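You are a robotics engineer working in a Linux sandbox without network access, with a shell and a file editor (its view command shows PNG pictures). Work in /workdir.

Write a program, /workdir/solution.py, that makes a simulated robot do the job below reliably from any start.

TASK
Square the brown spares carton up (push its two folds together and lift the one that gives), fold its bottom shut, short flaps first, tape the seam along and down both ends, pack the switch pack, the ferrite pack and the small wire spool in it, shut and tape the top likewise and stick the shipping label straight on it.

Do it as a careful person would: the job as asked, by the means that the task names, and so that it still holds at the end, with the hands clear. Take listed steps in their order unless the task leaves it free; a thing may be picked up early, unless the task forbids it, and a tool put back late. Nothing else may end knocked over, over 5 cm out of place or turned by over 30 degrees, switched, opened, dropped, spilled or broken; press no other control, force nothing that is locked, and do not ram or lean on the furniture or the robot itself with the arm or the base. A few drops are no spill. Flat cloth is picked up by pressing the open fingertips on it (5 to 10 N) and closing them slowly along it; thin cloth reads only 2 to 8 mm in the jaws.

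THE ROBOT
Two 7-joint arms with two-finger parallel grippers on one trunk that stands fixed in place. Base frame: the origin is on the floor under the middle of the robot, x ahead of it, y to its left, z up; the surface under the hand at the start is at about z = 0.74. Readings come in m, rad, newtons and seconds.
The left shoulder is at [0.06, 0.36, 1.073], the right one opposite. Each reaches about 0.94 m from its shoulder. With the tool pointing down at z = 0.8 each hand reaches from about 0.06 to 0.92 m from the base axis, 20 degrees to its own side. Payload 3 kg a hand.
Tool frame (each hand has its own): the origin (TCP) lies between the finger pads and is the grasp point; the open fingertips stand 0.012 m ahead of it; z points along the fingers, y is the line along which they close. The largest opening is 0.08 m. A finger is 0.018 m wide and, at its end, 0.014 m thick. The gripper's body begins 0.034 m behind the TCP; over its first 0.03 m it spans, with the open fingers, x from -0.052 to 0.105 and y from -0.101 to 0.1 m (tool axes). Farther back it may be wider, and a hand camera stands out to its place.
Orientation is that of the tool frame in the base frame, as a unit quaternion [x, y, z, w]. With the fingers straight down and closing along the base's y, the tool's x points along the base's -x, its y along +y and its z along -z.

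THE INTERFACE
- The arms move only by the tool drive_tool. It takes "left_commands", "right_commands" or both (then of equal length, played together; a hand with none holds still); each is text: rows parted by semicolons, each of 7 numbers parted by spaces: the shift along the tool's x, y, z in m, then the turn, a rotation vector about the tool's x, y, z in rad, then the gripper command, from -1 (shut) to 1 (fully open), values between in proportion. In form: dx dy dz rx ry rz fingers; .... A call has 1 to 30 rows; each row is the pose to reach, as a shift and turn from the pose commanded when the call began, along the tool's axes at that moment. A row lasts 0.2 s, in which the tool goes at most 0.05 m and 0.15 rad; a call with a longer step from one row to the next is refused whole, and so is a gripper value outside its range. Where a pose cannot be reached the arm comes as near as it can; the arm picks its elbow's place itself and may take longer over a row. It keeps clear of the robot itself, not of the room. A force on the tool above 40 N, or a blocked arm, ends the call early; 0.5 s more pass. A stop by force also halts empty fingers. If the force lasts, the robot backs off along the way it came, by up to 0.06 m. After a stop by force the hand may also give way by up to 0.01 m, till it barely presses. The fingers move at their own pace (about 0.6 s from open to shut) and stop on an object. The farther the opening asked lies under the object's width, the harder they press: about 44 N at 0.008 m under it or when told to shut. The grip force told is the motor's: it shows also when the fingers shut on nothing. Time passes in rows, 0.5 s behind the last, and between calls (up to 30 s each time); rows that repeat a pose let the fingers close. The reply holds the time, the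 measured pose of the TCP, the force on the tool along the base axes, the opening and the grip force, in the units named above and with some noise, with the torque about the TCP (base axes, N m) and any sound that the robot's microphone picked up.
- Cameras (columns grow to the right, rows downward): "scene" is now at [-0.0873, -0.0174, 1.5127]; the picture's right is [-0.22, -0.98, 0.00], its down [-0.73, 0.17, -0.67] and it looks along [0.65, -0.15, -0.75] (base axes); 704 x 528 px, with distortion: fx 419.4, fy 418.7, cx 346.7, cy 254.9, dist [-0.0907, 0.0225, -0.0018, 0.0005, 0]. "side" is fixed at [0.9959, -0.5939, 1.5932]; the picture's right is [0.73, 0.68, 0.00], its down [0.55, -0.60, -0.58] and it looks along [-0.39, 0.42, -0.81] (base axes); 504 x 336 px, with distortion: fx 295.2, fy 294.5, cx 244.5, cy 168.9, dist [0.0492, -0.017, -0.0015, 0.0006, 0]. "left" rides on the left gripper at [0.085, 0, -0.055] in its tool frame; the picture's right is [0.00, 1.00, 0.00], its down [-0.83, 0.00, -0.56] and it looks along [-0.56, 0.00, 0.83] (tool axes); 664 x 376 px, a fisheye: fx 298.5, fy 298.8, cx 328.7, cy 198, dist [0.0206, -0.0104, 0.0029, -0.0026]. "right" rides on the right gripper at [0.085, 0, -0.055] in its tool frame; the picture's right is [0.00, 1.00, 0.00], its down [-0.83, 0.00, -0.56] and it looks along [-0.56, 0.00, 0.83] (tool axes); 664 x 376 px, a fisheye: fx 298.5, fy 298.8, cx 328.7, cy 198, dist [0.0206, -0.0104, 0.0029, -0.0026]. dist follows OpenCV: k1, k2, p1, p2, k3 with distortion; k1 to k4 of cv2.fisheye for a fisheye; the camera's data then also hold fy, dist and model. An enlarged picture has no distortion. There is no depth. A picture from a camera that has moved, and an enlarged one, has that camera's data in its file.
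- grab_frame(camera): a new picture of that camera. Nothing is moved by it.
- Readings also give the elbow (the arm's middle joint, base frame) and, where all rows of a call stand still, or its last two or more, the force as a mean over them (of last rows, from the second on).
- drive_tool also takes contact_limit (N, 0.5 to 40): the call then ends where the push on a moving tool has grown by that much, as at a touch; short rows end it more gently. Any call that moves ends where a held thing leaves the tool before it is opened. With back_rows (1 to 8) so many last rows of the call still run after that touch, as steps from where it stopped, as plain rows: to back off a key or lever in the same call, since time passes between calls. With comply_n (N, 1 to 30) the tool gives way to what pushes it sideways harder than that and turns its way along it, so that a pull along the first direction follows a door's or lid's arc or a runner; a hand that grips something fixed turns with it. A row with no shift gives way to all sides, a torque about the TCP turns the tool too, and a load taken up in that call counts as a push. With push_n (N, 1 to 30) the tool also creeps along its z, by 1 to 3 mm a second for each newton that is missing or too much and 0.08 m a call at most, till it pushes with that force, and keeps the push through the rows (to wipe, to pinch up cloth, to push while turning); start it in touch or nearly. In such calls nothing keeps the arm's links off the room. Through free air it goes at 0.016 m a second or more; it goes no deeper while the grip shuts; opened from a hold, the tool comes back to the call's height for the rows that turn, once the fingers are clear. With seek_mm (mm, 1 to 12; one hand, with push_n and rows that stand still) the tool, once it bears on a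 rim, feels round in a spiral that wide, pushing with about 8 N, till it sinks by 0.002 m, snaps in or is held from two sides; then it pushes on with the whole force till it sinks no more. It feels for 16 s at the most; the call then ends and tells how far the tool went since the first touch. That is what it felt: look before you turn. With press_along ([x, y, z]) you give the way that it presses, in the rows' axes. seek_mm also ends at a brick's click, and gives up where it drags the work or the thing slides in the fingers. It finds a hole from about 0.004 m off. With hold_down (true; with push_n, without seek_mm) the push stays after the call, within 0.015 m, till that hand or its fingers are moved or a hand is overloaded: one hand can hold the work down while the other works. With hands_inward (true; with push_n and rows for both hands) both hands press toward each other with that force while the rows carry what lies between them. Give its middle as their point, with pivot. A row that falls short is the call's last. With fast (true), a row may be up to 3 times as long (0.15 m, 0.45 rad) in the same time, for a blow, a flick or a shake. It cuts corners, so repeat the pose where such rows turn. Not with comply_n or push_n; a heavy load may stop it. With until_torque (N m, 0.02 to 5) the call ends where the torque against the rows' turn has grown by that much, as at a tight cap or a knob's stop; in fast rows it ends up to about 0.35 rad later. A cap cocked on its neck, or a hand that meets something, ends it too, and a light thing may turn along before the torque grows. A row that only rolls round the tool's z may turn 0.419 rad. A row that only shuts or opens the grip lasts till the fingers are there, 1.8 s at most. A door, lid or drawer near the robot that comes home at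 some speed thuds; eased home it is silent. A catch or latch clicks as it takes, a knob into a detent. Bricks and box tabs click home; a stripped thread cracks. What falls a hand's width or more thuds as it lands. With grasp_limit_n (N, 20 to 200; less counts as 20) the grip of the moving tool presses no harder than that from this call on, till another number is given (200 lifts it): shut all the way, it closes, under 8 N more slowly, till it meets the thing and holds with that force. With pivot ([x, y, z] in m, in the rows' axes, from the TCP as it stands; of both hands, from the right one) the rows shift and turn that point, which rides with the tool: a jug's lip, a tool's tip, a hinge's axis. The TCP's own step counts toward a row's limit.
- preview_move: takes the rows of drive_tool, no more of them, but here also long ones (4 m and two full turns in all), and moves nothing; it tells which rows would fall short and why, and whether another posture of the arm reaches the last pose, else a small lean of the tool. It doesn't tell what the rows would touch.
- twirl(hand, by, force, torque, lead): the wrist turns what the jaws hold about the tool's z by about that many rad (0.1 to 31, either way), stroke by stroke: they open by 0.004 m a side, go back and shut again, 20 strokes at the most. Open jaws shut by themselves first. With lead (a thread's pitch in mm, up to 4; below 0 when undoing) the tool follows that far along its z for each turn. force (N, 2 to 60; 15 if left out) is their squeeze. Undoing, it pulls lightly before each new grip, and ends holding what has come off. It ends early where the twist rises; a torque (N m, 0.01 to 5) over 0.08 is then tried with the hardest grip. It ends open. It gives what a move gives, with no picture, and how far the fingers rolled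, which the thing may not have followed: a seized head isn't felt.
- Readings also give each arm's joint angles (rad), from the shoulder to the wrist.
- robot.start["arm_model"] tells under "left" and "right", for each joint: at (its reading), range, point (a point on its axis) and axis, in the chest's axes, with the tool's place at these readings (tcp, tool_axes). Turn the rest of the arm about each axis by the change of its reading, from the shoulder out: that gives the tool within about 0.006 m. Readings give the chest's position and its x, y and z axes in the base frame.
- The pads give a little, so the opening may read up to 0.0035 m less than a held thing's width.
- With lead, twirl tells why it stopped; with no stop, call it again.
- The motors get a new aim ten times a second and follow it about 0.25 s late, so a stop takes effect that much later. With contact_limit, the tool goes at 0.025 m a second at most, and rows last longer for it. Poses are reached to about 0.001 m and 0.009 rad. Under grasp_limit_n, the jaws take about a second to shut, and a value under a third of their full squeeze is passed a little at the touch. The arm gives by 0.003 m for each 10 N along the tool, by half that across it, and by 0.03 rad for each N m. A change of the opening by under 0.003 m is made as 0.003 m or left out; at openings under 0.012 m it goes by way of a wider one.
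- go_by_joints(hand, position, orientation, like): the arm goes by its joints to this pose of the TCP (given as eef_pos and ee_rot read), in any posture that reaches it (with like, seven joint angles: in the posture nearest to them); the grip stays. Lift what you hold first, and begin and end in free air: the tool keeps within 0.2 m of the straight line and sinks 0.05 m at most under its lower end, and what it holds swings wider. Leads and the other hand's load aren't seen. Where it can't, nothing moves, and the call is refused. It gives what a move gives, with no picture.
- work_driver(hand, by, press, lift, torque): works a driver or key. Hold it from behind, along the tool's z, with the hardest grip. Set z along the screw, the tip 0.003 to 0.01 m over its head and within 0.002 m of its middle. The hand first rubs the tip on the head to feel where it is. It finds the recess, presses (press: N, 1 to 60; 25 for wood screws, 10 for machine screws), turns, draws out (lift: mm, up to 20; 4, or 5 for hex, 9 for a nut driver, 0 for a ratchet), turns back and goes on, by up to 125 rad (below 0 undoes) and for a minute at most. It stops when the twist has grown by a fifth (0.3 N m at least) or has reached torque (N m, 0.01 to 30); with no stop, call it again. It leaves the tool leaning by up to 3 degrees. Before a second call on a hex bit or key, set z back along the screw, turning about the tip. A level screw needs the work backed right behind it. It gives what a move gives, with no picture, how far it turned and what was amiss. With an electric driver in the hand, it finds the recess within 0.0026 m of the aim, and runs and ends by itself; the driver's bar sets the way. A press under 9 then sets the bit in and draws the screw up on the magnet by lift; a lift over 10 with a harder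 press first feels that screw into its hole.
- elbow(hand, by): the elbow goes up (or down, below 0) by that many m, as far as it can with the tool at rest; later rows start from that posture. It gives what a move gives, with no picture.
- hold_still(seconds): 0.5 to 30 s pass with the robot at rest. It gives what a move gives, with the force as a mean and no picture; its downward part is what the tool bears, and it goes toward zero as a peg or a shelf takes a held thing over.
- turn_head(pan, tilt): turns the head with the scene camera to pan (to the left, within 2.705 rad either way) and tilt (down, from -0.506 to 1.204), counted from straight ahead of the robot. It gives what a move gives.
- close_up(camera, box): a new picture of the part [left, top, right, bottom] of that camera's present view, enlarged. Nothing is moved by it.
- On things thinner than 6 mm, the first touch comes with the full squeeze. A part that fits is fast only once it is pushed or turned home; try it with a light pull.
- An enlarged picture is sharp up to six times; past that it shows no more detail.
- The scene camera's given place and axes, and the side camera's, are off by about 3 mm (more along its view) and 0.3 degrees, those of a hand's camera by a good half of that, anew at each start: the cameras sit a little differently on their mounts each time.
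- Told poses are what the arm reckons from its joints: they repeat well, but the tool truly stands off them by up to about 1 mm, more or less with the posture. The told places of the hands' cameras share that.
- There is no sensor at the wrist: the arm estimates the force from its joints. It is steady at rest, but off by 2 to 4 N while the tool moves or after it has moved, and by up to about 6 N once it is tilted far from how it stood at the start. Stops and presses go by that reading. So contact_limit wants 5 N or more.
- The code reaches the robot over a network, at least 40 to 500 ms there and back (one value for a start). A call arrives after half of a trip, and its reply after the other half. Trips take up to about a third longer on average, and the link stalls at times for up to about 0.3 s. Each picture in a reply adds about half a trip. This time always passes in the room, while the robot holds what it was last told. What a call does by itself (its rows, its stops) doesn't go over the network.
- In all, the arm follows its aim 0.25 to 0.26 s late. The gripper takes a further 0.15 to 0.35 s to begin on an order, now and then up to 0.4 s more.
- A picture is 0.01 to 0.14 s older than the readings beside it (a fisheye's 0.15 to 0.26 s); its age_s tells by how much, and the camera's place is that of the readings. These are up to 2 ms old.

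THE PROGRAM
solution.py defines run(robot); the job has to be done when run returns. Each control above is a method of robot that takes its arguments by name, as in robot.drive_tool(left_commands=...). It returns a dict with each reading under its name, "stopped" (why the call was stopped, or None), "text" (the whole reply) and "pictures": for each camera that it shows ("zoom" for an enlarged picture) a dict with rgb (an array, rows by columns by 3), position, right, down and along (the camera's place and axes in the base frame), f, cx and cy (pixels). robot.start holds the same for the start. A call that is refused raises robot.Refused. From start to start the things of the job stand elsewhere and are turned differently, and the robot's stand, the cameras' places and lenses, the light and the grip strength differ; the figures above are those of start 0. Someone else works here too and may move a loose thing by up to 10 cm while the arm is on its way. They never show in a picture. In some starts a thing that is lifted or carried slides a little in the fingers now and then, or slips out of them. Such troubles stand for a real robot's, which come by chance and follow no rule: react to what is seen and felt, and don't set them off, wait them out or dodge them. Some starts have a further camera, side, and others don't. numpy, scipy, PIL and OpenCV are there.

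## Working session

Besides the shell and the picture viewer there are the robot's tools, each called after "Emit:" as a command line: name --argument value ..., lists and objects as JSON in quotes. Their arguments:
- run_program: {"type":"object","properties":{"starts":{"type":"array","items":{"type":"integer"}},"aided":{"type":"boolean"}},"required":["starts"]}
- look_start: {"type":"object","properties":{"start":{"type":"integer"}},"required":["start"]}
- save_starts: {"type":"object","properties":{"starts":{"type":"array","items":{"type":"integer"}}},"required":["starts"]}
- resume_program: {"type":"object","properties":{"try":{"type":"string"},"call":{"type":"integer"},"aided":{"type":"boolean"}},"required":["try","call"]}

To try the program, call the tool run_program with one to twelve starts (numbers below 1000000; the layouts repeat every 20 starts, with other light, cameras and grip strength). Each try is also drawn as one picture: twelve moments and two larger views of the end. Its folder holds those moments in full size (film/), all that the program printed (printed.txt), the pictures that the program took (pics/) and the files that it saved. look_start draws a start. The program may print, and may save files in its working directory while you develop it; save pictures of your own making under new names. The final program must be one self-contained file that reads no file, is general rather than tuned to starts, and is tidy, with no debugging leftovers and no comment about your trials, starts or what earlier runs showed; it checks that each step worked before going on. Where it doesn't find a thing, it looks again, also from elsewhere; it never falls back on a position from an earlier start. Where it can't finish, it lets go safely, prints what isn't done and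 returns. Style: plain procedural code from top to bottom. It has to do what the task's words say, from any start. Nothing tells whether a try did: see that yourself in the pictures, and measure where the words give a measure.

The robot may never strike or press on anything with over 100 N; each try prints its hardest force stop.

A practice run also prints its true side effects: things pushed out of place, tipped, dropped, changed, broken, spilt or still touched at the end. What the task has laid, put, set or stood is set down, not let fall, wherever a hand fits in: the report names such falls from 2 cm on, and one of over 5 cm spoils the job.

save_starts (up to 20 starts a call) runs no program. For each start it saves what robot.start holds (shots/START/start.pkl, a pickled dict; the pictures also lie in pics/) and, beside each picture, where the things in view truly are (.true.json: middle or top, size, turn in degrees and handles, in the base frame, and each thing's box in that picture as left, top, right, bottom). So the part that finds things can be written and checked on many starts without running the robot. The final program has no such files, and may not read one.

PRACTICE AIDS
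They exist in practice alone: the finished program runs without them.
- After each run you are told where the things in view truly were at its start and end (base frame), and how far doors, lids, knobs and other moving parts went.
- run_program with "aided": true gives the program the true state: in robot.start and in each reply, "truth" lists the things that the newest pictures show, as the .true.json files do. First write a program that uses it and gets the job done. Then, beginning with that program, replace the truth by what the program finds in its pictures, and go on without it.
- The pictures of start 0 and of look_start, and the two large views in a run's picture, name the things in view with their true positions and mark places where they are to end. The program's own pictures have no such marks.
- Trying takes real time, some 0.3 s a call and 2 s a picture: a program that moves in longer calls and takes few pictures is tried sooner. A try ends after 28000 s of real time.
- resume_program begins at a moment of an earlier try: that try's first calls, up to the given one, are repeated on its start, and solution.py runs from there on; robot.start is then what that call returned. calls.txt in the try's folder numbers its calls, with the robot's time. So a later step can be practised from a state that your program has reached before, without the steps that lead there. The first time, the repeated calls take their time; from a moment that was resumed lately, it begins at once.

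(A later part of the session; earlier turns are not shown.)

View /workdir/pics/a.png

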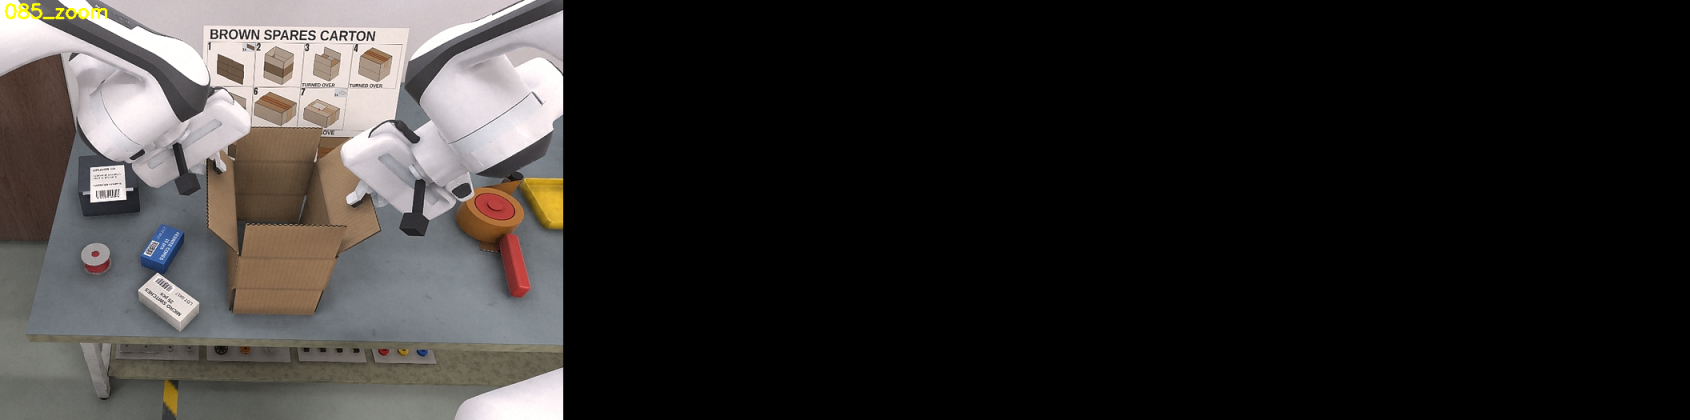

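```bash
cd /workdir; cat mk.sh; cat dev/lib0.py; ls runs dev
```

```text
#!/bin/bash
# mk.sh exp.py [try call]
cd /workdir; cat dev/lib0.py dev/$1 > solution.py
if [ -n "$2" ]; then echo "RESUME=('$2',$3)" >> solution.py; fi
python3 -c "import ast;ast.parse(open('solution.py').read())"
import numpy as np, cv2, time, os, pickle
from scipy.spatial.transform import Rotation as Rot, Slerp
np.set_printoptions(precision=4, suppress=True, linewidth=160)
S = {}
DOWN = np.array([[-1.,0,0],[0,1,0],[0,0,-1]])
def V(*a): return np.array(a, float)
def unit(v): v=np.asarray(v,float); return v/np.linalg.norm(v)
def rot(axis, deg): return Rot.from_rotvec(unit(axis)*np.radians(deg)).as_matrix()
X,Y,Z = np.eye(3)
def begin(robot):
    S['robot']=robot; S['r']=robot.start; S['cmd']={}; S['grip']={}
    for h in ('left','right'):
        S['cmd'][h]=pose(h)
        w=robot.start[h+'_width']
        S['grip'][h]= -1 if robot.start[h+'_grip_force']>10 else w/0.04-1
    S['n']=0
    if RESUME:
        st=pickle.load(open('/workdir/runs/%s/states.pkl'%RESUME[0],'rb'))
        S['log']={k:v for k,v in st.items() if k<=RESUME[1]}
        S['cmd'],S['grip'],g=pickle.loads(st[RESUME[1]]); G.update(g); S['n']=RESUME[1]
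G={}; RESUME=None
def keep():
    S.setdefault('log',{})[S['n']]=pickle.dumps((S['cmd'],S['grip'],G))
    pickle.dump(S['log'],open('states.pkl','wb'))
def pose(h):
    r=S['r']; return np.array(r[h+'_eef_pos']), Rot.from_quat(r[h+'_ee_rot']).as_matrix()
def force(h): return np.array(S['r'][h+'_ft_force'])
def call(name, **k):
    r=getattr(S['robot'],name)(**k)
    if 'left_eef_pos' in r: S['r']=r
    S['n']+=1; keep()
    return r
def line(a, b, step=0.04, ang=0.13, n=None):
    (p0,R0),(p1,R1)=a,b
    rv=Rot.from_matrix(R0.T@R1).as_rotvec()
    if n is None: n=max(1,int(np.ceil(max(np.linalg.norm(p1-p0)/step,np.linalg.norm(rv)/ang))))
    return [(p0+(p1-p0)*i/n, R0@Rot.from_rotvec(rv*i/n).as_matrix()) for i in range(1,n+1)]
def play(paths, grips=None, **k):
    grips=grips or {}
    n=max(len(p) for p in paths.values())
    for i in range(0,n,30):
        args={}; start=dict(S['cmd'])
        for h,p in paths.items():
            p=p+[p[-1]]*(n-len(p))
            p0,R0=S['cmd'][h]
            g=grips.get(h,S['grip'][h]); S['grip'][h]=g
            args[h+'_commands']=';'.join(' '.join('%.5f'%v for v in [*(R0.T@(q-p0)),*Rot.from_matrix(R0.T@R).as_rotvec(),g]) for q,R in p[i:i+30])
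            S['cmd'][h]=p[i:i+30][-1]
        r=call('drive_tool',**args,**k)
        extra=[l for l in r['text'].split('\n') if not l.startswith(('clock','left_','right_','chest','head','stops so far','left joints','right joints'))]
        extra=[e for e in extra if not e.startswith('stops so far') and 'as much as was asked' not in e]
        if extra: print('   >>',[e[:260] for e in extra])
        if 'measured one' in r['text'] and not r['stopped']:
            for h in paths: S['cmd'][h]=pose(h)
            keep(); return r
        if r['stopped']:
            for h in paths:
                p=[start[h]]+paths[h][i:i+30]; q=pose(h)[0]; best=None
                for a,b in zip(p,p[1:]):
                    for c in line(a,b,n=40):
                        e=np.linalg.norm(c[0]-q)+0.05*Rot.from_matrix(c[1].T@pose(h)[1]).magnitude()
                        if best is None or e<best[0]: best=(e,c)
                S['cmd'][h]=best[1] if best and best[0]<0.004 else pose(h)
            keep()
            return r
    return r
def move(h,p,R=None,grip=None,step=0.04,**k):
    R=S['cmd'][h][1] if R is None else R
    return play({h:line(S['cmd'][h],(np.array(p,float),R),step)},{} if grip is None else {h:grip},**k)
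def save(name,pic):
    cv2.imwrite(name+'.png',pic['rgb'][:,:,::-1])
def truth(r=None):
    r=r or S['r']
    return {t['name']:t for t in r.get('truth',[])}
def proj(pic,P):
    P=np.atleast_2d(P)-pic['position']
    c=np.stack([P@pic['right'],P@pic['down'],P@pic['along']],-1)
    fx=pic['f']; fy=pic.get('fy',fx); d=pic.get('dist')
    if pic.get('model')=='fisheye':
        r=np.hypot(c[...,0],c[...,1])+1e-12; t=np.arctan2(r,c[...,2])
        td=t*(1+d[0]*t**2+d[1]*t**4+d[2]*t**6+d[3]*t**8)
        x,y=c[...,0]/r*td,c[...,1]/r*td
    else:
        x,y=c[...,0]/c[...,2],c[...,1]/c[...,2]
        if d is not None:
            r2=x*x+y*y; k=1+d[0]*r2+d[1]*r2**2+d[4]*r2**3
            x,y=x*k+2*d[2]*x*y+d[3]*(r2+2*x*x), y*k+d[2]*(r2+2*y*y)+2*d[3]*x*y
    return np.stack([pic['cx']+fx*x,pic['cy']+fy*y],-1)
def campose(eye,target,up=Z):
    # tool pose which puts the hand camera at eye looking at target
    a=unit(np.array(target)-eye); r=unit(np.cross(up,a)); d=np.cross(a,r)
    C=np.stack([r,d,a],1); Ct=np.array([[0,1,0],[-0.8267,0,-0.5627],[-0.5627,0,0.8267]]).T
    R=C@Ct.T
    return np.array(eye)-R@V(0.085,0,-0.055),R
def zoom(cam,P,half):
    pic=call('grab_frame',camera=cam)['pictures'][cam]
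    u,v=proj(pic,P)[0]
    H,W=pic['rgb'].shape[:2]
    return call('close_up',camera=cam,box=[int(max(0,u-half)),int(max(0,v-half)),int(min(W,u+half)),int(min(H,v+half))])['pictures']['zoom']

def tool(zdir, ydir):
    z=unit(zdir); y=unit(np.array(ydir)-z*np.dot(ydir,z)); return np.stack([np.cross(y,z),y,z],1)
def both(pl,Rl,pr,Rr,gl=None,gr=None,step=0.04,**k):
    a=line(S['cmd']['left'],(np.array(pl,float),Rl),step); b=line(S['cmd']['right'],(np.array(pr,float),Rr),step)
    n=max(len(a),len(b))
    g={}
    if gl is not None: g['left']=gl
    if gr is not None: g['right']=gr
    return play({'left':line(S['cmd']['left'],a[-1],n=n),'right':line(S['cmd']['right'],b[-1],n=n)},g,**k)
def show(tag=''):
    r=S['r']
    print('#%d'%S['n'],tag,'t=%.1f'%r['clock'],'L',r['left_eef_pos'],r['left_ft_force'],r['left_width'],'R',r['right_eef_pos'],r['right_ft_force'],r['right_width'])
def angles(r=None):
    T=truth(r)
    return ' '.join('%s=%.0f'%(''.join(w[0] for w in n[20:].replace(' flap','').split()),t['now']) for n,t in sorted(T.items()) if 'now' in t and 'carton' in n)
def look(cam='scene',tag=''):
    r=call('grab_frame',camera=cam); T=truth(r); c=T.get('brown spares carton')
    print('  look#%d'%S['n'],tag,c and (c['centre'],c['yaw'],c['tilt']),angles(r)); return r

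def mix(a,b,s):
    return a[0]+(b[0]-a[0])*s, a[1]@Rot.from_rotvec(Rot.from_matrix(a[1].T@b[1]).as_rotvec()*s).as_matrix()
def rows_needed(a,b,step):
    return max(np.linalg.norm(b[0]-a[0])/step, Rot.from_matrix(a[1].T@b[1]).magnitude()/0.14*max(1,0.02/step)**0.5,1e-6)
def go(goals,grips=None,step=0.045,**k):
    # goals: hand -> pose or list of poses; eased in and out
    goals={h:[S['cmd'][h]]+[(np.array(p,float),S['cmd'][h][1] if R is None else R) for p,R in (g if isinstance(g,list) else [g])] for h,g in goals.items()}
    m=max(len(g) for g in goals.values())
    goals={h:g+[g[-1]]*(m-len(g)) for h,g in goals.items()}
    seg=np.array([max(rows_needed(g[i],g[i+1],step) for g in goals.values()) for i in range(m-1)])
    cum=np.r_[0,np.cumsum(seg)]; tot=cum[-1]
    w=[0.5,0.5,0.2]; 
    while sum(w)<tot: w.insert(1,1.0)
    s=np.cumsum(w)/sum(w)*tot
    paths={}
    for h,g in goals.items():
        idx=np.clip(np.searchsorted(cum,s)-1,0,m-2)
        paths[h]=[mix(g[i],g[i+1],(x-cum[i])/seg[i]) for i,x in zip(idx,s)]
    return play(paths,grips,**k)
def mv(h,p,R=None,grip=None,**k): return go({h:(p,R)},None if grip is None else {h:grip},**k)
def grip(h,g,**k): return play({h:[S['cmd'][h]]*2},{h:g},**k)
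def gunR(t,beta):
    b=np.radians(beta); xg=-(np.cos(b)*Z+np.sin(b)*t); yg=-(np.cos(b)*t-np.sin(b)*Z)
    return np.stack([xg,yg,np.cross(xg,yg)],1)
def joints(h): print('   q',h,S['r'][h+'_joint angles'],'torque',S['r'][h+'_wrist_torque'],'gripF',S['r'][h+'_grip_force'])
def tr(name,cam='scene'):
    t=truth(call('grab_frame',camera=cam)).get(name); print('   ',t); return t
dev:
e1.py
e10.py
e11.py
e12.py
e13.py
e2.py
e3.py
e4.py
e5.py
e6.py
e7.py
e8.py
e9.py
kin.py
lib0.py
sheet.py
study1.py
t1.py
util.py

runs:
002_start0
003_start0
004_start9
005_start11
006_start11
007_start11
008_start11
009_start11
010_start11
011_start11
012_start11
013_start11
014_start11
015_start11
016_start11
017_start11
018_start11
019_start11
020_start11
021_start11
```

```bash
cd /workdir; cat dev/e5.py; echo -------; cat dev/e12.py; echo -------; cat dev/e13.py; echo ------; cat dev/e3.py
```

```text
def run(robot):
    begin(robot)
    T=truth(robot.start); c=T['brown spares carton']
    yaw=c['yaw']+90; B=rot(Z,yaw); o=V(*c['centre'][:2],0.74)
    G.update(B=B,o=o)
    W=lambda *p:o+B@V(*p)
    RL=B@tool([0,0,-1],[1,0,0]); RR=B@tool([0,0,-1],[-1,0,0])
    go({'left':(W(0,0.128,0.06),RL),'right':(W(0,-0.28,0.06),RR)},{'left':-1,'right':-1})
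    zl=zr=0.0128
    go({'left':(W(0,0.128,zl),RL),'right':(W(0,-0.28,zr),RR)},step=0.015); show()
    go({'left':(W(0,0.113,zl),RL),'right':(W(0,-0.259,zr),RR)},step=0.004); show()
    L=0.15
    arc=lambda th: W(0,-0.259+L*(1-np.cos(np.radians(th))),zr+L*np.sin(np.radians(th)))
    play({'right':[(arc(t),RR) for t in range(1,31)]}); show(); look()
    move('left',W(0,0.119,zl)); show()
    for a in range(30,75,5):
        play({'right':[(arc(t),RR) for t in [a+2,a+4,a+5,a+5]]}); show(a+5); look()
        if abs(force('right')[1])>22: break
    zoom('scene',W(0,0,0.08),130)
    for t in range(a,10,-10):
        play({'right':[(arc(t+d),RR) for d in [3,1,-1,-3,-5,-5]]}); show(t-5); look()
    zoom('scene',W(0,0,0.08),130)
-------
def sc(a): return np.sin(np.radians(a)),np.cos(np.radians(a))
def run(robot):
    begin(robot)
    B,o=G['B'],G['o']
    T=truth(look()); f=T['brown spares carton back bottom flap']; c=T['brown spares carton']
    pv=V(*f['pivot']); off=0.04
    P=pv+B@V(-0.057,off,0)
    RV=rot(X,-20)@tool(-Z,X)
    def Rp(a,B=B): return B@rot(Y,a-90)@RV
    mv('right',S['cmd']['right'][0]+V(0,-0.15,0.15))
    mv('left',P+B@V(-0.05,0.02,0.09),Rp(50),0.3)
    mv('left',P+B@V(-0.05,0.0,0.005),Rp(35))
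    mv('left',P,step=0.02); joints('left')
    mv('left',P+V(0.02,0,0.08),grip=-1,step=0.012); show(); look()
    Q=V(0.55,-0.1,0.74+0.30)
    mv('left',Q,RV,step=0.03); show(); look()
    RR=rot(X,25)@tool(-Z,-X)
    def arc(th):
        s,c=sc(th); r=np.interp(th,[30,90],[0.10,0.09]); return Q+V(-r*s+0.014*c,-0.1117-off+r*c+0.012*s,-0.004)
    mv('right',arc(22)+0.06*Z,RR,-1); mv('right',arc(22),step=0.02); show()
    play({'right':[(arc(t),RR) for t in list(range(28,135,6))+[135,140,140]]}); show(); look()
    play({'right':[(arc(t),RR) for t in range(132,65,-6)]}); look()
    mv('right',arc(70)+V(0,-0.03,0.07)); mv('right',V(0.5,-0.35,1.12))
    # turn and set down
    c=V(0.50,-0.15,0.74); G['c']=c; W=lambda *p:c+V(*p)
    RB=rot(Z,90)@RV
    mv('left',W(-off,0.0767,0.30),RB,step=0.03)
    mv('left',W(-off,0.0767,0.25),step=0.02)
    mv('left',W(-off,0.0767,0.21),contact_limit=5); show(); look()
    h=pose('left')[0][2]-0.74-0.167; print('pinch radius',h)
    RA=tool(-Z,-X); G.update(RA=RA,RB=RB,h=h,off=off)
    def fl(a):
        s,c=sc(a); return W(-off,0.0767+h*s,0.167+h*c),rot(X,-a)@RB
    def fr(a,r=0.06):
        s,c=sc(a); return W(0.0,-(0.0767+r*s-0.011*c),0.167+r*c+0.012+0.002*s),RA
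    mv('right',W(0.06,-0.065,0.30),RA); mv('right',fr(-5)[0]+V(0.06,0,0),step=0.02); show()
    A=list(range(0,81,5))+list(range(75,39,-5))
    play({'left':[fl(a) for a in A],'right':[(fr(a)[0]+V(max(0,0.06-0.002*a)*(i<16),0,0),RA) for i,a in enumerate(A)]}); show(); look()
    mv('right',W(0,-0.06,0.27),step=0.02); look()
    zoom('scene',W(0,0,0.15),130)
    for e in (-1,1):
        def tip(a,r=0.058):
            s,c=sc(a); return W(e*(0.1117-r*s+0.016*np.sign(c)*min(1,abs(c)*3)),-0.005,0.163+r*c+0.012+0.002*s),RA
        mv('right',tip(-12)[0]+0.04*Z); mv('right',*tip(-12),step=0.02)
        r=play({'right':[tip(a) for a in list(range(-8,131,7))+[130,130]]}); show(e); look()
        if r['stopped']: return
        play({'right':[tip(a) for a in range(120,40,-12)]}); mv('right',W(0,-0.02,0.27)); look()
    zoom('scene',W(0,0,0.15),130)
    mv('right',W(0,-0.02,0.25),grip=1); mv('right',W(0,-0.02,0.177),step=0.015); show(); look()
    zoom('scene',W(0,0,0.15),130)
-------
def sc(a): return np.sin(np.radians(a)),np.cos(np.radians(a))
def run(robot):
    begin(robot)
    off=0.04
    RV=rot(X,-20)@tool(-Z,X)
    c=V(0.50,-0.15,0.74); G['c']=c; W=lambda *p:c+V(*p)
    RB=rot(Z,90)@RV; H=0.1535/2
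    s0,c0=sc(48)
    mv('left',W(H*c0-off,H*s0,0.30),RB,step=0.03)
    mv('left',W(H*c0-off,H*s0,0.25),step=0.02)
    mv('left',W(H*c0-off,H*s0,0.21),contact_limit=5); show(); look()
    grip('left',-0.2); mv('left',S['cmd']['left'][0]+0.05*Z)
    r=0.056
    def fl(side,a,th,du=0.035):
        s,c=sc(a); st,ct=sc(th); return W(side*(H*ct+du),side*(H*st+r*s),0.167+r*c),rot(X,-side*a)@DOWN
    up=lambda p,d:(p[0]+d*Z,p[1])
    go({'left':up(fl(1,0,48),0.06),'right':up(fl(-1,0,48),0.06)},{'left':0,'right':0})
    go({'left':fl(1,0,48),'right':fl(-1,0,48)},step=0.02); show()
    play({h:[S['cmd'][h]]*2 for h in ('left','right')},{'left':-1,'right':-1}); show(); look()
    def seq(L): play({'left':[fl(1,*a) for a in L],'right':[fl(-1,*a) for a in L]}); show(L[-1]); look()
    seq([(a,48+a*0.3) for a in range(5,41,5)])
    seq([(40,t) for t in range(65,136,5)]+[(40,135)])
    seq([(40,140)]*2)
    seq([(40,t) for t in range(135,89,-5)]+[(40,90)])
    seq([(a,90) for a in range(45,81,5)])
    seq([(a,90) for a in range(75,39,-5)])
    zoom('scene',W(0,0,0.15),130)
    grip('right',0); p,R=S['cmd']['right']; mv('right',p-0.05*R[:,2]); look()
    RA=tool(-Z,-X); G.update(RA=RA)
    mv('right',W(0,-0.08,0.30),RA,-1)
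    for e in (-1,1):
        def tip(a,r=0.058):
            s,c=sc(a); return W(e*(0.1117-r*s+0.016*np.sign(c)*min(1,abs(c)*3)),-0.005,0.163+r*c+0.012+0.002*s),RA
        mv('right',tip(-12)[0]+0.04*Z); mv('right',*tip(-12),step=0.02)
        q=play({'right':[tip(a) for a in list(range(-8,131,7))+[130,130]]}); show(e); look()
        if q['stopped']: return
        play({'right':[tip(a) for a in range(120,40,-12)]}); mv('right',W(0,-0.02,0.27)); look()
    zoom('scene',W(0,0,0.15),130)
    mv('right',W(0,-0.02,0.25),grip=1); mv('right',W(0,-0.02,0.177),step=0.015); show(); look()
    zoom('scene',W(0,0,0.15),130)
------
def run(robot):
    begin(robot)
    T=truth(robot.start); c=T['brown spares carton']
    B=rot(Z,c['yaw']+90); o=V(*c['centre'][:2],0.74); G.update(B=B,o=o)
    W=lambda *p:o+B@V(*p)
    mv('right',W(-0.05,-0.42,0.2),DOWN)
    g=tr('red tape gun','right'); Rg=rot(Z,g['yaw']); cg=V(*g['centre'])
    Rt=tool(-Z,Y); pt=V(-0.042,-0.017,0)
    G.update(Rt=Rt,pt=pt,g=g)
    mv('right',cg+Rg@pt+0.08*Z,Rg@Rt,0.3)
    mv('right',cg+Rg@pt,step=0.02); show()
    call('hold_still',seconds=1); show(); joints('right')
    grip('right',-1); show(); joints('right')
    mv('right',cg+Rg@pt+0.05*Z,step=0.01); 
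    call('hold_still',seconds=1); show(); joints('right')
    tr('red tape gun','right')
    mv('right',cg+Rg@pt+0.25*Z,step=0.03)
    tr('red tape gun','right')
    roller=V(0.1425,-0.051,-0.001)
    def gp(P,t,beta):
        R=gunR(t,beta); return P+R@(pt-roller),R@Rt
    t=-B@X
    P=W(0.08,-0.15,0.10)
    mv('right',*gp(P,t,20)); show(); joints('right')
    call('hold_still',seconds=1); show(); joints('right')
    tr('red tape gun','right')
    mv('left',W(0,0.08,0.08),B@tool([0,-0.6,-0.8],[1,0,0]),-1)
    mv('left',W(0,0.08,0.03),step=0.02); mv('left',W(0,0.08,0.0),contact_limit=12); show(); joints('left')
    zoom('left',P,90)
    zoom('scene',P,90)
```

View /workdir/start0/pics/000_scene.png

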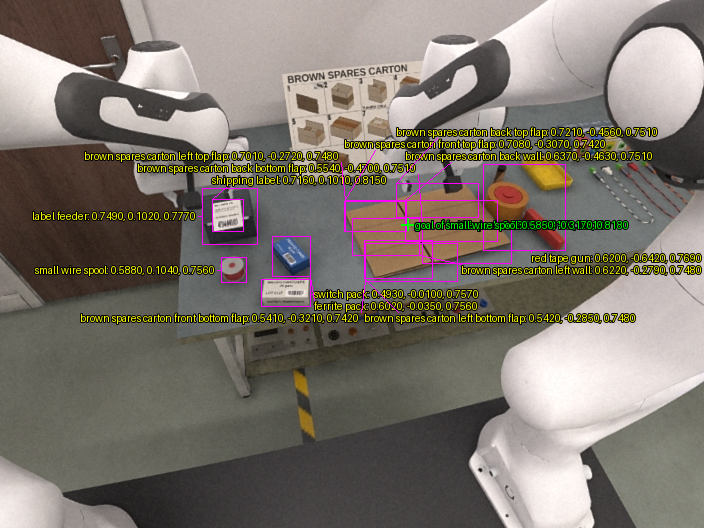

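```bash
cd /workdir; python3 -c "
import json
t=json.load(open('shots/11/pics/000_scene.true.json'))
for x in (t if isinstance(t,list) else t.get('things',t)): print(x)
"; cat runs/021_start11/printed.txt | tail -40; ls runs/021_start11 runs/021_start11/pics runs/021_start11/film
```

```text
{'name': 'brown spares carton', 'centre': [0.528, -0.166, 0.742], 'size': [0.22, 0.091, 0.004], 'yaw': -94.0, 'tilt': 0, 'foot_top_z': [0.74, 0.743]}
{'name': 'switch pack', 'centre': [0.397, 0.037, 0.757], 'size': [0.1, 0.052, 0.034], 'yaw': 50.0, 'tilt': 0, 'foot_top_z': [0.74, 0.774], 'box': [318, 271, 357, 309]}
{'name': 'brown spares carton inside', 'top': [0.489, -0.164, 0.818], 'size': [0.208, 0.138], 'yaw': -94.0}
{'name': 'ferrite pack', 'centre': [0.52, 0.053, 0.756], 'size': [0.09, 0.05, 0.032], 'yaw': 156.0, 'tilt': 0, 'foot_top_z': [0.74, 0.772], 'box': [319, 239, 348, 272]}
{'name': 'small wire spool', 'centre': [0.491, 0.179, 0.756], 'size': [0.054, 0.054, 0.032], 'yaw': 55.0, 'tilt': 0, 'foot_top_z': [0.74, 0.772], 'box': [281, 251, 300, 272]}
{'name': 'shipping label', 'centre': [0.639, 0.168, 0.815], 'size': [0.07, 0.1, 0.0], 'yaw': -82.0, 'tilt': 0, 'foot_top_z': [0.814, 0.816], 'box': [286, 201, 311, 225]}
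{'name': 'label feeder', 'centre': [0.671, 0.173, 0.777], 'size': [0.12, 0.118, 0.075], 'yaw': -82.0, 'tilt': 0, 'foot_top_z': [0.74, 0.815], 'box': [279, 193, 319, 235]}
{'name': 'brown spares carton back bottom flap', 'centre': [0.434, -0.31, 0.751], 'handles': [[0.401, -0.343, 0.751]], 'moves': 'turns', 'axis': [-0.07, -1.0, 0.0], 'pivot': [0.472, -0.313, 0.751], 'now': 0.0, 'shut_open': [90.0, 0.0], 'box': [421, 268, 499, 296]}
{'name': 'brown spares carton front bottom flap', 'centre': [0.445, -0.16, 0.742], 'handles': [[0.418, -0.123, 0.742]], 'moves': 'turns', 'axis': [0.07, 1.0, 0.0], 'pivot': [0.483, -0.163, 0.742], 'now': 0.0, 'shut_open': [90.0, 0.0], 'box': [369, 270, 444, 294]}
{'name': 'brown spares carton left bottom flap', 'centre': [0.451, -0.126, 0.748], 'handles': [[0.42, -0.147, 0.749]], 'moves': 'turns', 'axis': [-0.07, -1.0, 0.03], 'pivot': [0.489, -0.128, 0.748], 'now': 0.0, 'shut_open': [90.0, 0.0], 'box': [369, 264, 421, 289]}
{'name': 'brown spares carton back wall', 'centre': [0.517, -0.316, 0.751], 'moves': 'turns', 'axis': [-1.0, 0.07, 0.0], 'pivot': [0.509, -0.426, 0.749], 'now': 178.0, 'shut_open': [90.0, 0.0], 'box': [418, 245, 495, 274]}
{'name': 'brown spares carton left wall', 'centre': [0.531, -0.131, 0.748], 'moves': 'turns', 'axis': [-1.0, 0.07, 0.0], 'pivot': [0.525, -0.206, 0.749], 'now': 2.0, 'shut_open': [90.0, 0.0], 'box': [369, 243, 420, 267]}
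{'name': 'brown spares carton right bottom flap', 'centre': [0.435, -0.345, 0.744], 'handles': [[0.407, -0.319, 0.744]], 'moves': 'turns', 'axis': [0.07, 1.0, -0.03], 'pivot': [0.473, -0.348, 0.744], 'now': -0.0, 'shut_open': [90.0, 0.0]}
{'name': 'brown spares carton right wall', 'centre': [0.515, -0.351, 0.744], 'moves': 'turns', 'axis': [-1.0, 0.07, 0.0], 'pivot': [0.52, -0.276, 0.743], 'now': 2.0, 'shut_open': [90.0, 0.0]}
{'name': 'brown spares carton back top flap', 'centre': [0.601, -0.322, 0.751], 'handles': [[0.631, -0.324, 0.751]], 'moves': 'turns', 'axis': [0.07, 1.0, 0.0], 'pivot': [0.563, -0.319, 0.751], 'now': 0.0, 'shut_open': [90.0, 0.0], 'box': [418, 227, 488, 249]}
{'name': 'brown spares carton left top flap', 'centre': [0.611, -0.137, 0.748], 'handles': [[0.64, -0.139, 0.748]], 'moves': 'turns', 'axis': [0.07, 1.0, -0.03], 'pivot': [0.572, -0.134, 0.748], 'now': 0.0, 'shut_open': [90.0, 0.0], 'box': [372, 225, 418, 246]}
#48  t=77.1 L [0.5116, -0.0931, 0.9691] [0.5, -0.6, 1.5] 0.0033 R [0.513, -0.5234, 1.0482] [-0.6, -1.2, 1.6] 0.0
  look#49  ([0.447, -0.205, 0.862], 0.0, 90) bb=-0 bt=-0 bw=134 fb=0 ft=2 lb=0 lw=46 rb=-0 rt=1 rw=46
#53  t=86.6 L [0.5865, -0.0929, 0.9625] [1.5, -0.2, 0.3] 0.0403 R [0.4129, -0.2071, 0.9633] [0.9, 1.3, -1.6] 0.04
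#54  t=88.6 L [0.5862, -0.0931, 0.9627] [0.1, -1.0, 0.1] 0.0033 R [0.4132, -0.207, 0.9635] [1.9, 2.1, -1.2] 0.0033
  look#55  ([0.447, -0.207, 0.861], 0.0, 90) bb=-0 bt=-0 bw=133 fb=-0 ft=1 lb=0 lw=47 rb=-0 rt=1 rw=47
#56 (40, 60.0) t=92.0 L [0.5735, -0.048, 0.9508] [2.0, -1.6, 3.4] 0.0033 R [0.4264, -0.2523, 0.951] [1.9, 4.4, 3.8] 0.0033
  look#57  ([0.46, -0.216, 0.861], 0.0, 90) bb=-39 bt=1 bw=121 fb=-39 ft=2 lb=0 lw=59 rb=-0 rt=1 rw=59
#58 (40, 135) t=96.7 L [0.482, -0.0588, 0.9509] [4.0, 2.2, 5.0] 0.0033 R [0.5188, -0.2404, 0.951] [-0.9, -0.2, 3.4] 0.0033
  look#59  ([0.552, -0.204, 0.861], 1.0, 90) bb=-39 bt=-1 bw=46 fb=-39 ft=-1 lb=0 lw=134 rb=-0 rt=1 rw=134
#60 (40, 140) t=98.8 L [0.48, -0.0608, 0.9517] [8.6, 7.6, 7.6] 0.0033 R [0.5226, -0.238, 0.9519] [-6.2, -7.0, 5.8] 0.0037
  look#61  ([0.555, -0.202, 0.861], 2.0, 90) bb=-38 bt=-0 bw=45 fb=-38 ft=-1 lb=0 lw=135 rb=-0 rt=1 rw=135
#62 (40, 90) t=102.5 L [0.5339, -0.0379, 0.9508] [0.6, 1.2, 6.0] 0.0033 R [0.4642, -0.2634, 0.951] [0.3, 0.6, 4.2] 0.0033
  look#63  ([0.498, -0.227, 0.861], 0.0, 90) bb=-39 bt=1 bw=90 fb=-39 ft=0 lb=0 lw=90 rb=-0 rt=1 rw=90
#64 (80, 90) t=105.7 L [0.5352, -0.0176, 0.9178] [2.2, 2.6, 6.0] 0.0033 R [0.464, -0.2831, 0.9179] [-0.5, -1.1, 6.4] 0.0033
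  look#65  ([0.498, -0.227, 0.861], 0.0, 90) bb=-80 bt=1 bw=90 fb=-79 ft=0 lb=0 lw=90 rb=-0 rt=1 rw=90
#66 (40, 90) t=109.0 L [0.535, -0.0367, 0.9508] [1.8, 1.9, 3.9] 0.0033 R [0.4644, -0.2633, 0.9507] [0.7, -1.5, 1.3] 0.0033
  look#67  ([0.498, -0.227, 0.861], 0.0, 90) bb=-40 bt=0 bw=90 fb=-40 ft=1 lb=0 lw=90 rb=-0 rt=1 rw=90
  look#72  ([0.494, -0.228, 0.861], 0.0, 90) bb=-40 bt=-0 bw=92 fb=-39 ft=1 lb=0 lw=88 rb=-0 rt=1 rw=88
   >> ['stopped in row 17 (right hand): the force on the tool passed its limit at 59 N (the readings are from after the stop); the commanded pose is now the measured one']
#76 -1 t=126.8 L [0.5433, -0.0319, 0.9503] [8.4, 1.8, 4.6] 0.0037 R [0.445, -0.1522, 0.9326] [-6.6, -0.7, 9.6] 0.0067
  look#77  ([0.577, -0.21, 0.862], 4.0, 90) bb=-41 bt=0 bw=67 fb=-39 ft=-0 lb=58 lt=-1 lw=113 rb=-0 rw=113
runs/021_start11:
calls.txt
film
film.png
pics
printed.txt
solution.py
states.pkl

runs/021_start11/film:
00_52s.png
01_65s.png
02_69s.png
03_78s.png
04_89s.png
05_92s.png
06_99s.png
07_103s.png
08_109s.png
09_115s.png
10_121s.png
11_128s.png

runs/021_start11/pics:
059_scene.json
059_scene.png
064_scene.json
064_scene.png
071_scene.json
071_scene.png
073_scene.json
073_scene.png
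075_scene.json
075_scene.png
077_scene.json
077_scene.png
079_scene.json
079_scene.png
081_scene.json
081_scene.png
083_scene.json
083_scene.png
084_scene.json
084_scene.png
085_zoom.json
085_zoom.png
088_scene.json
088_scene.png
094_scene.json
094_scene.png
```

View /workdir/runs/021_start11/film.png

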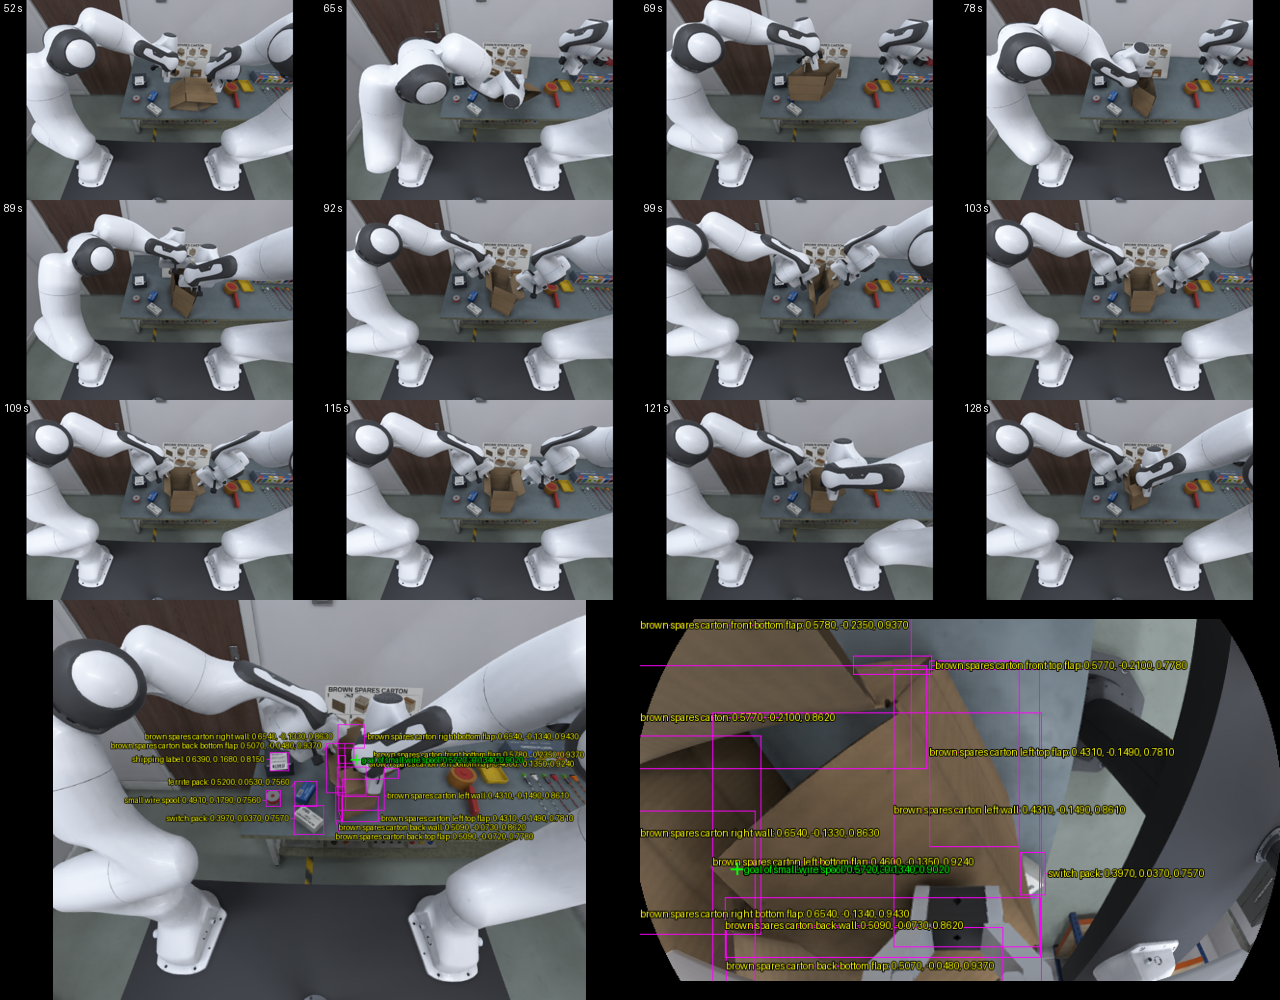

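```bash
cd /workdir; ls runs/00*/pics | head -80; python3 -c "
import json
t=json.load(open('shots/11/pics/000_scene.true.json'))
for x in (t if isinstance(t,list) else t.get('things',t))[16:]: print(x)
"
```

```text
runs/002_start0/pics:
000_left.json
000_left.png
000_right.json
000_right.png
000_scene.json
000_scene.png
000_side.json
000_side.png
003_scene.json
003_scene.png
004_zoom.json
004_zoom.png
005_zoom.json
005_zoom.png
006_zoom.json
006_zoom.png
008_right.json
008_right.png
009_zoom.json
009_zoom.png
012_right.json
012_right.png
013_zoom.json
013_zoom.png
015_left.json
015_left.png

runs/003_start0/pics:
000_left.json
000_left.png
000_right.json
000_right.png
000_scene.json
000_scene.png
000_side.json
000_side.png
003_zoom.json
003_zoom.png
007_right.json
007_right.png
008_zoom.json
008_zoom.png
010_right.json
010_right.png
011_zoom.json
011_zoom.png
014_right.json
014_right.png
015_zoom.json
015_zoom.png
017_right.json
017_right.png
018_zoom.json
018_zoom.png
022_right.json
022_right.png
023_zoom.json
023_zoom.png

runs/004_start9/pics:
000_left.json
000_left.png
000_right.json
000_right.png
000_scene.json
000_scene.png
000_side.json
000_side.png
008_scene.json
008_scene.png
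010_scene.json
010_scene.png
012_scene.json
012_scene.png
014_scene.json
014_scene.png
016_scene.json
016_scene.png
018_scene.json
```

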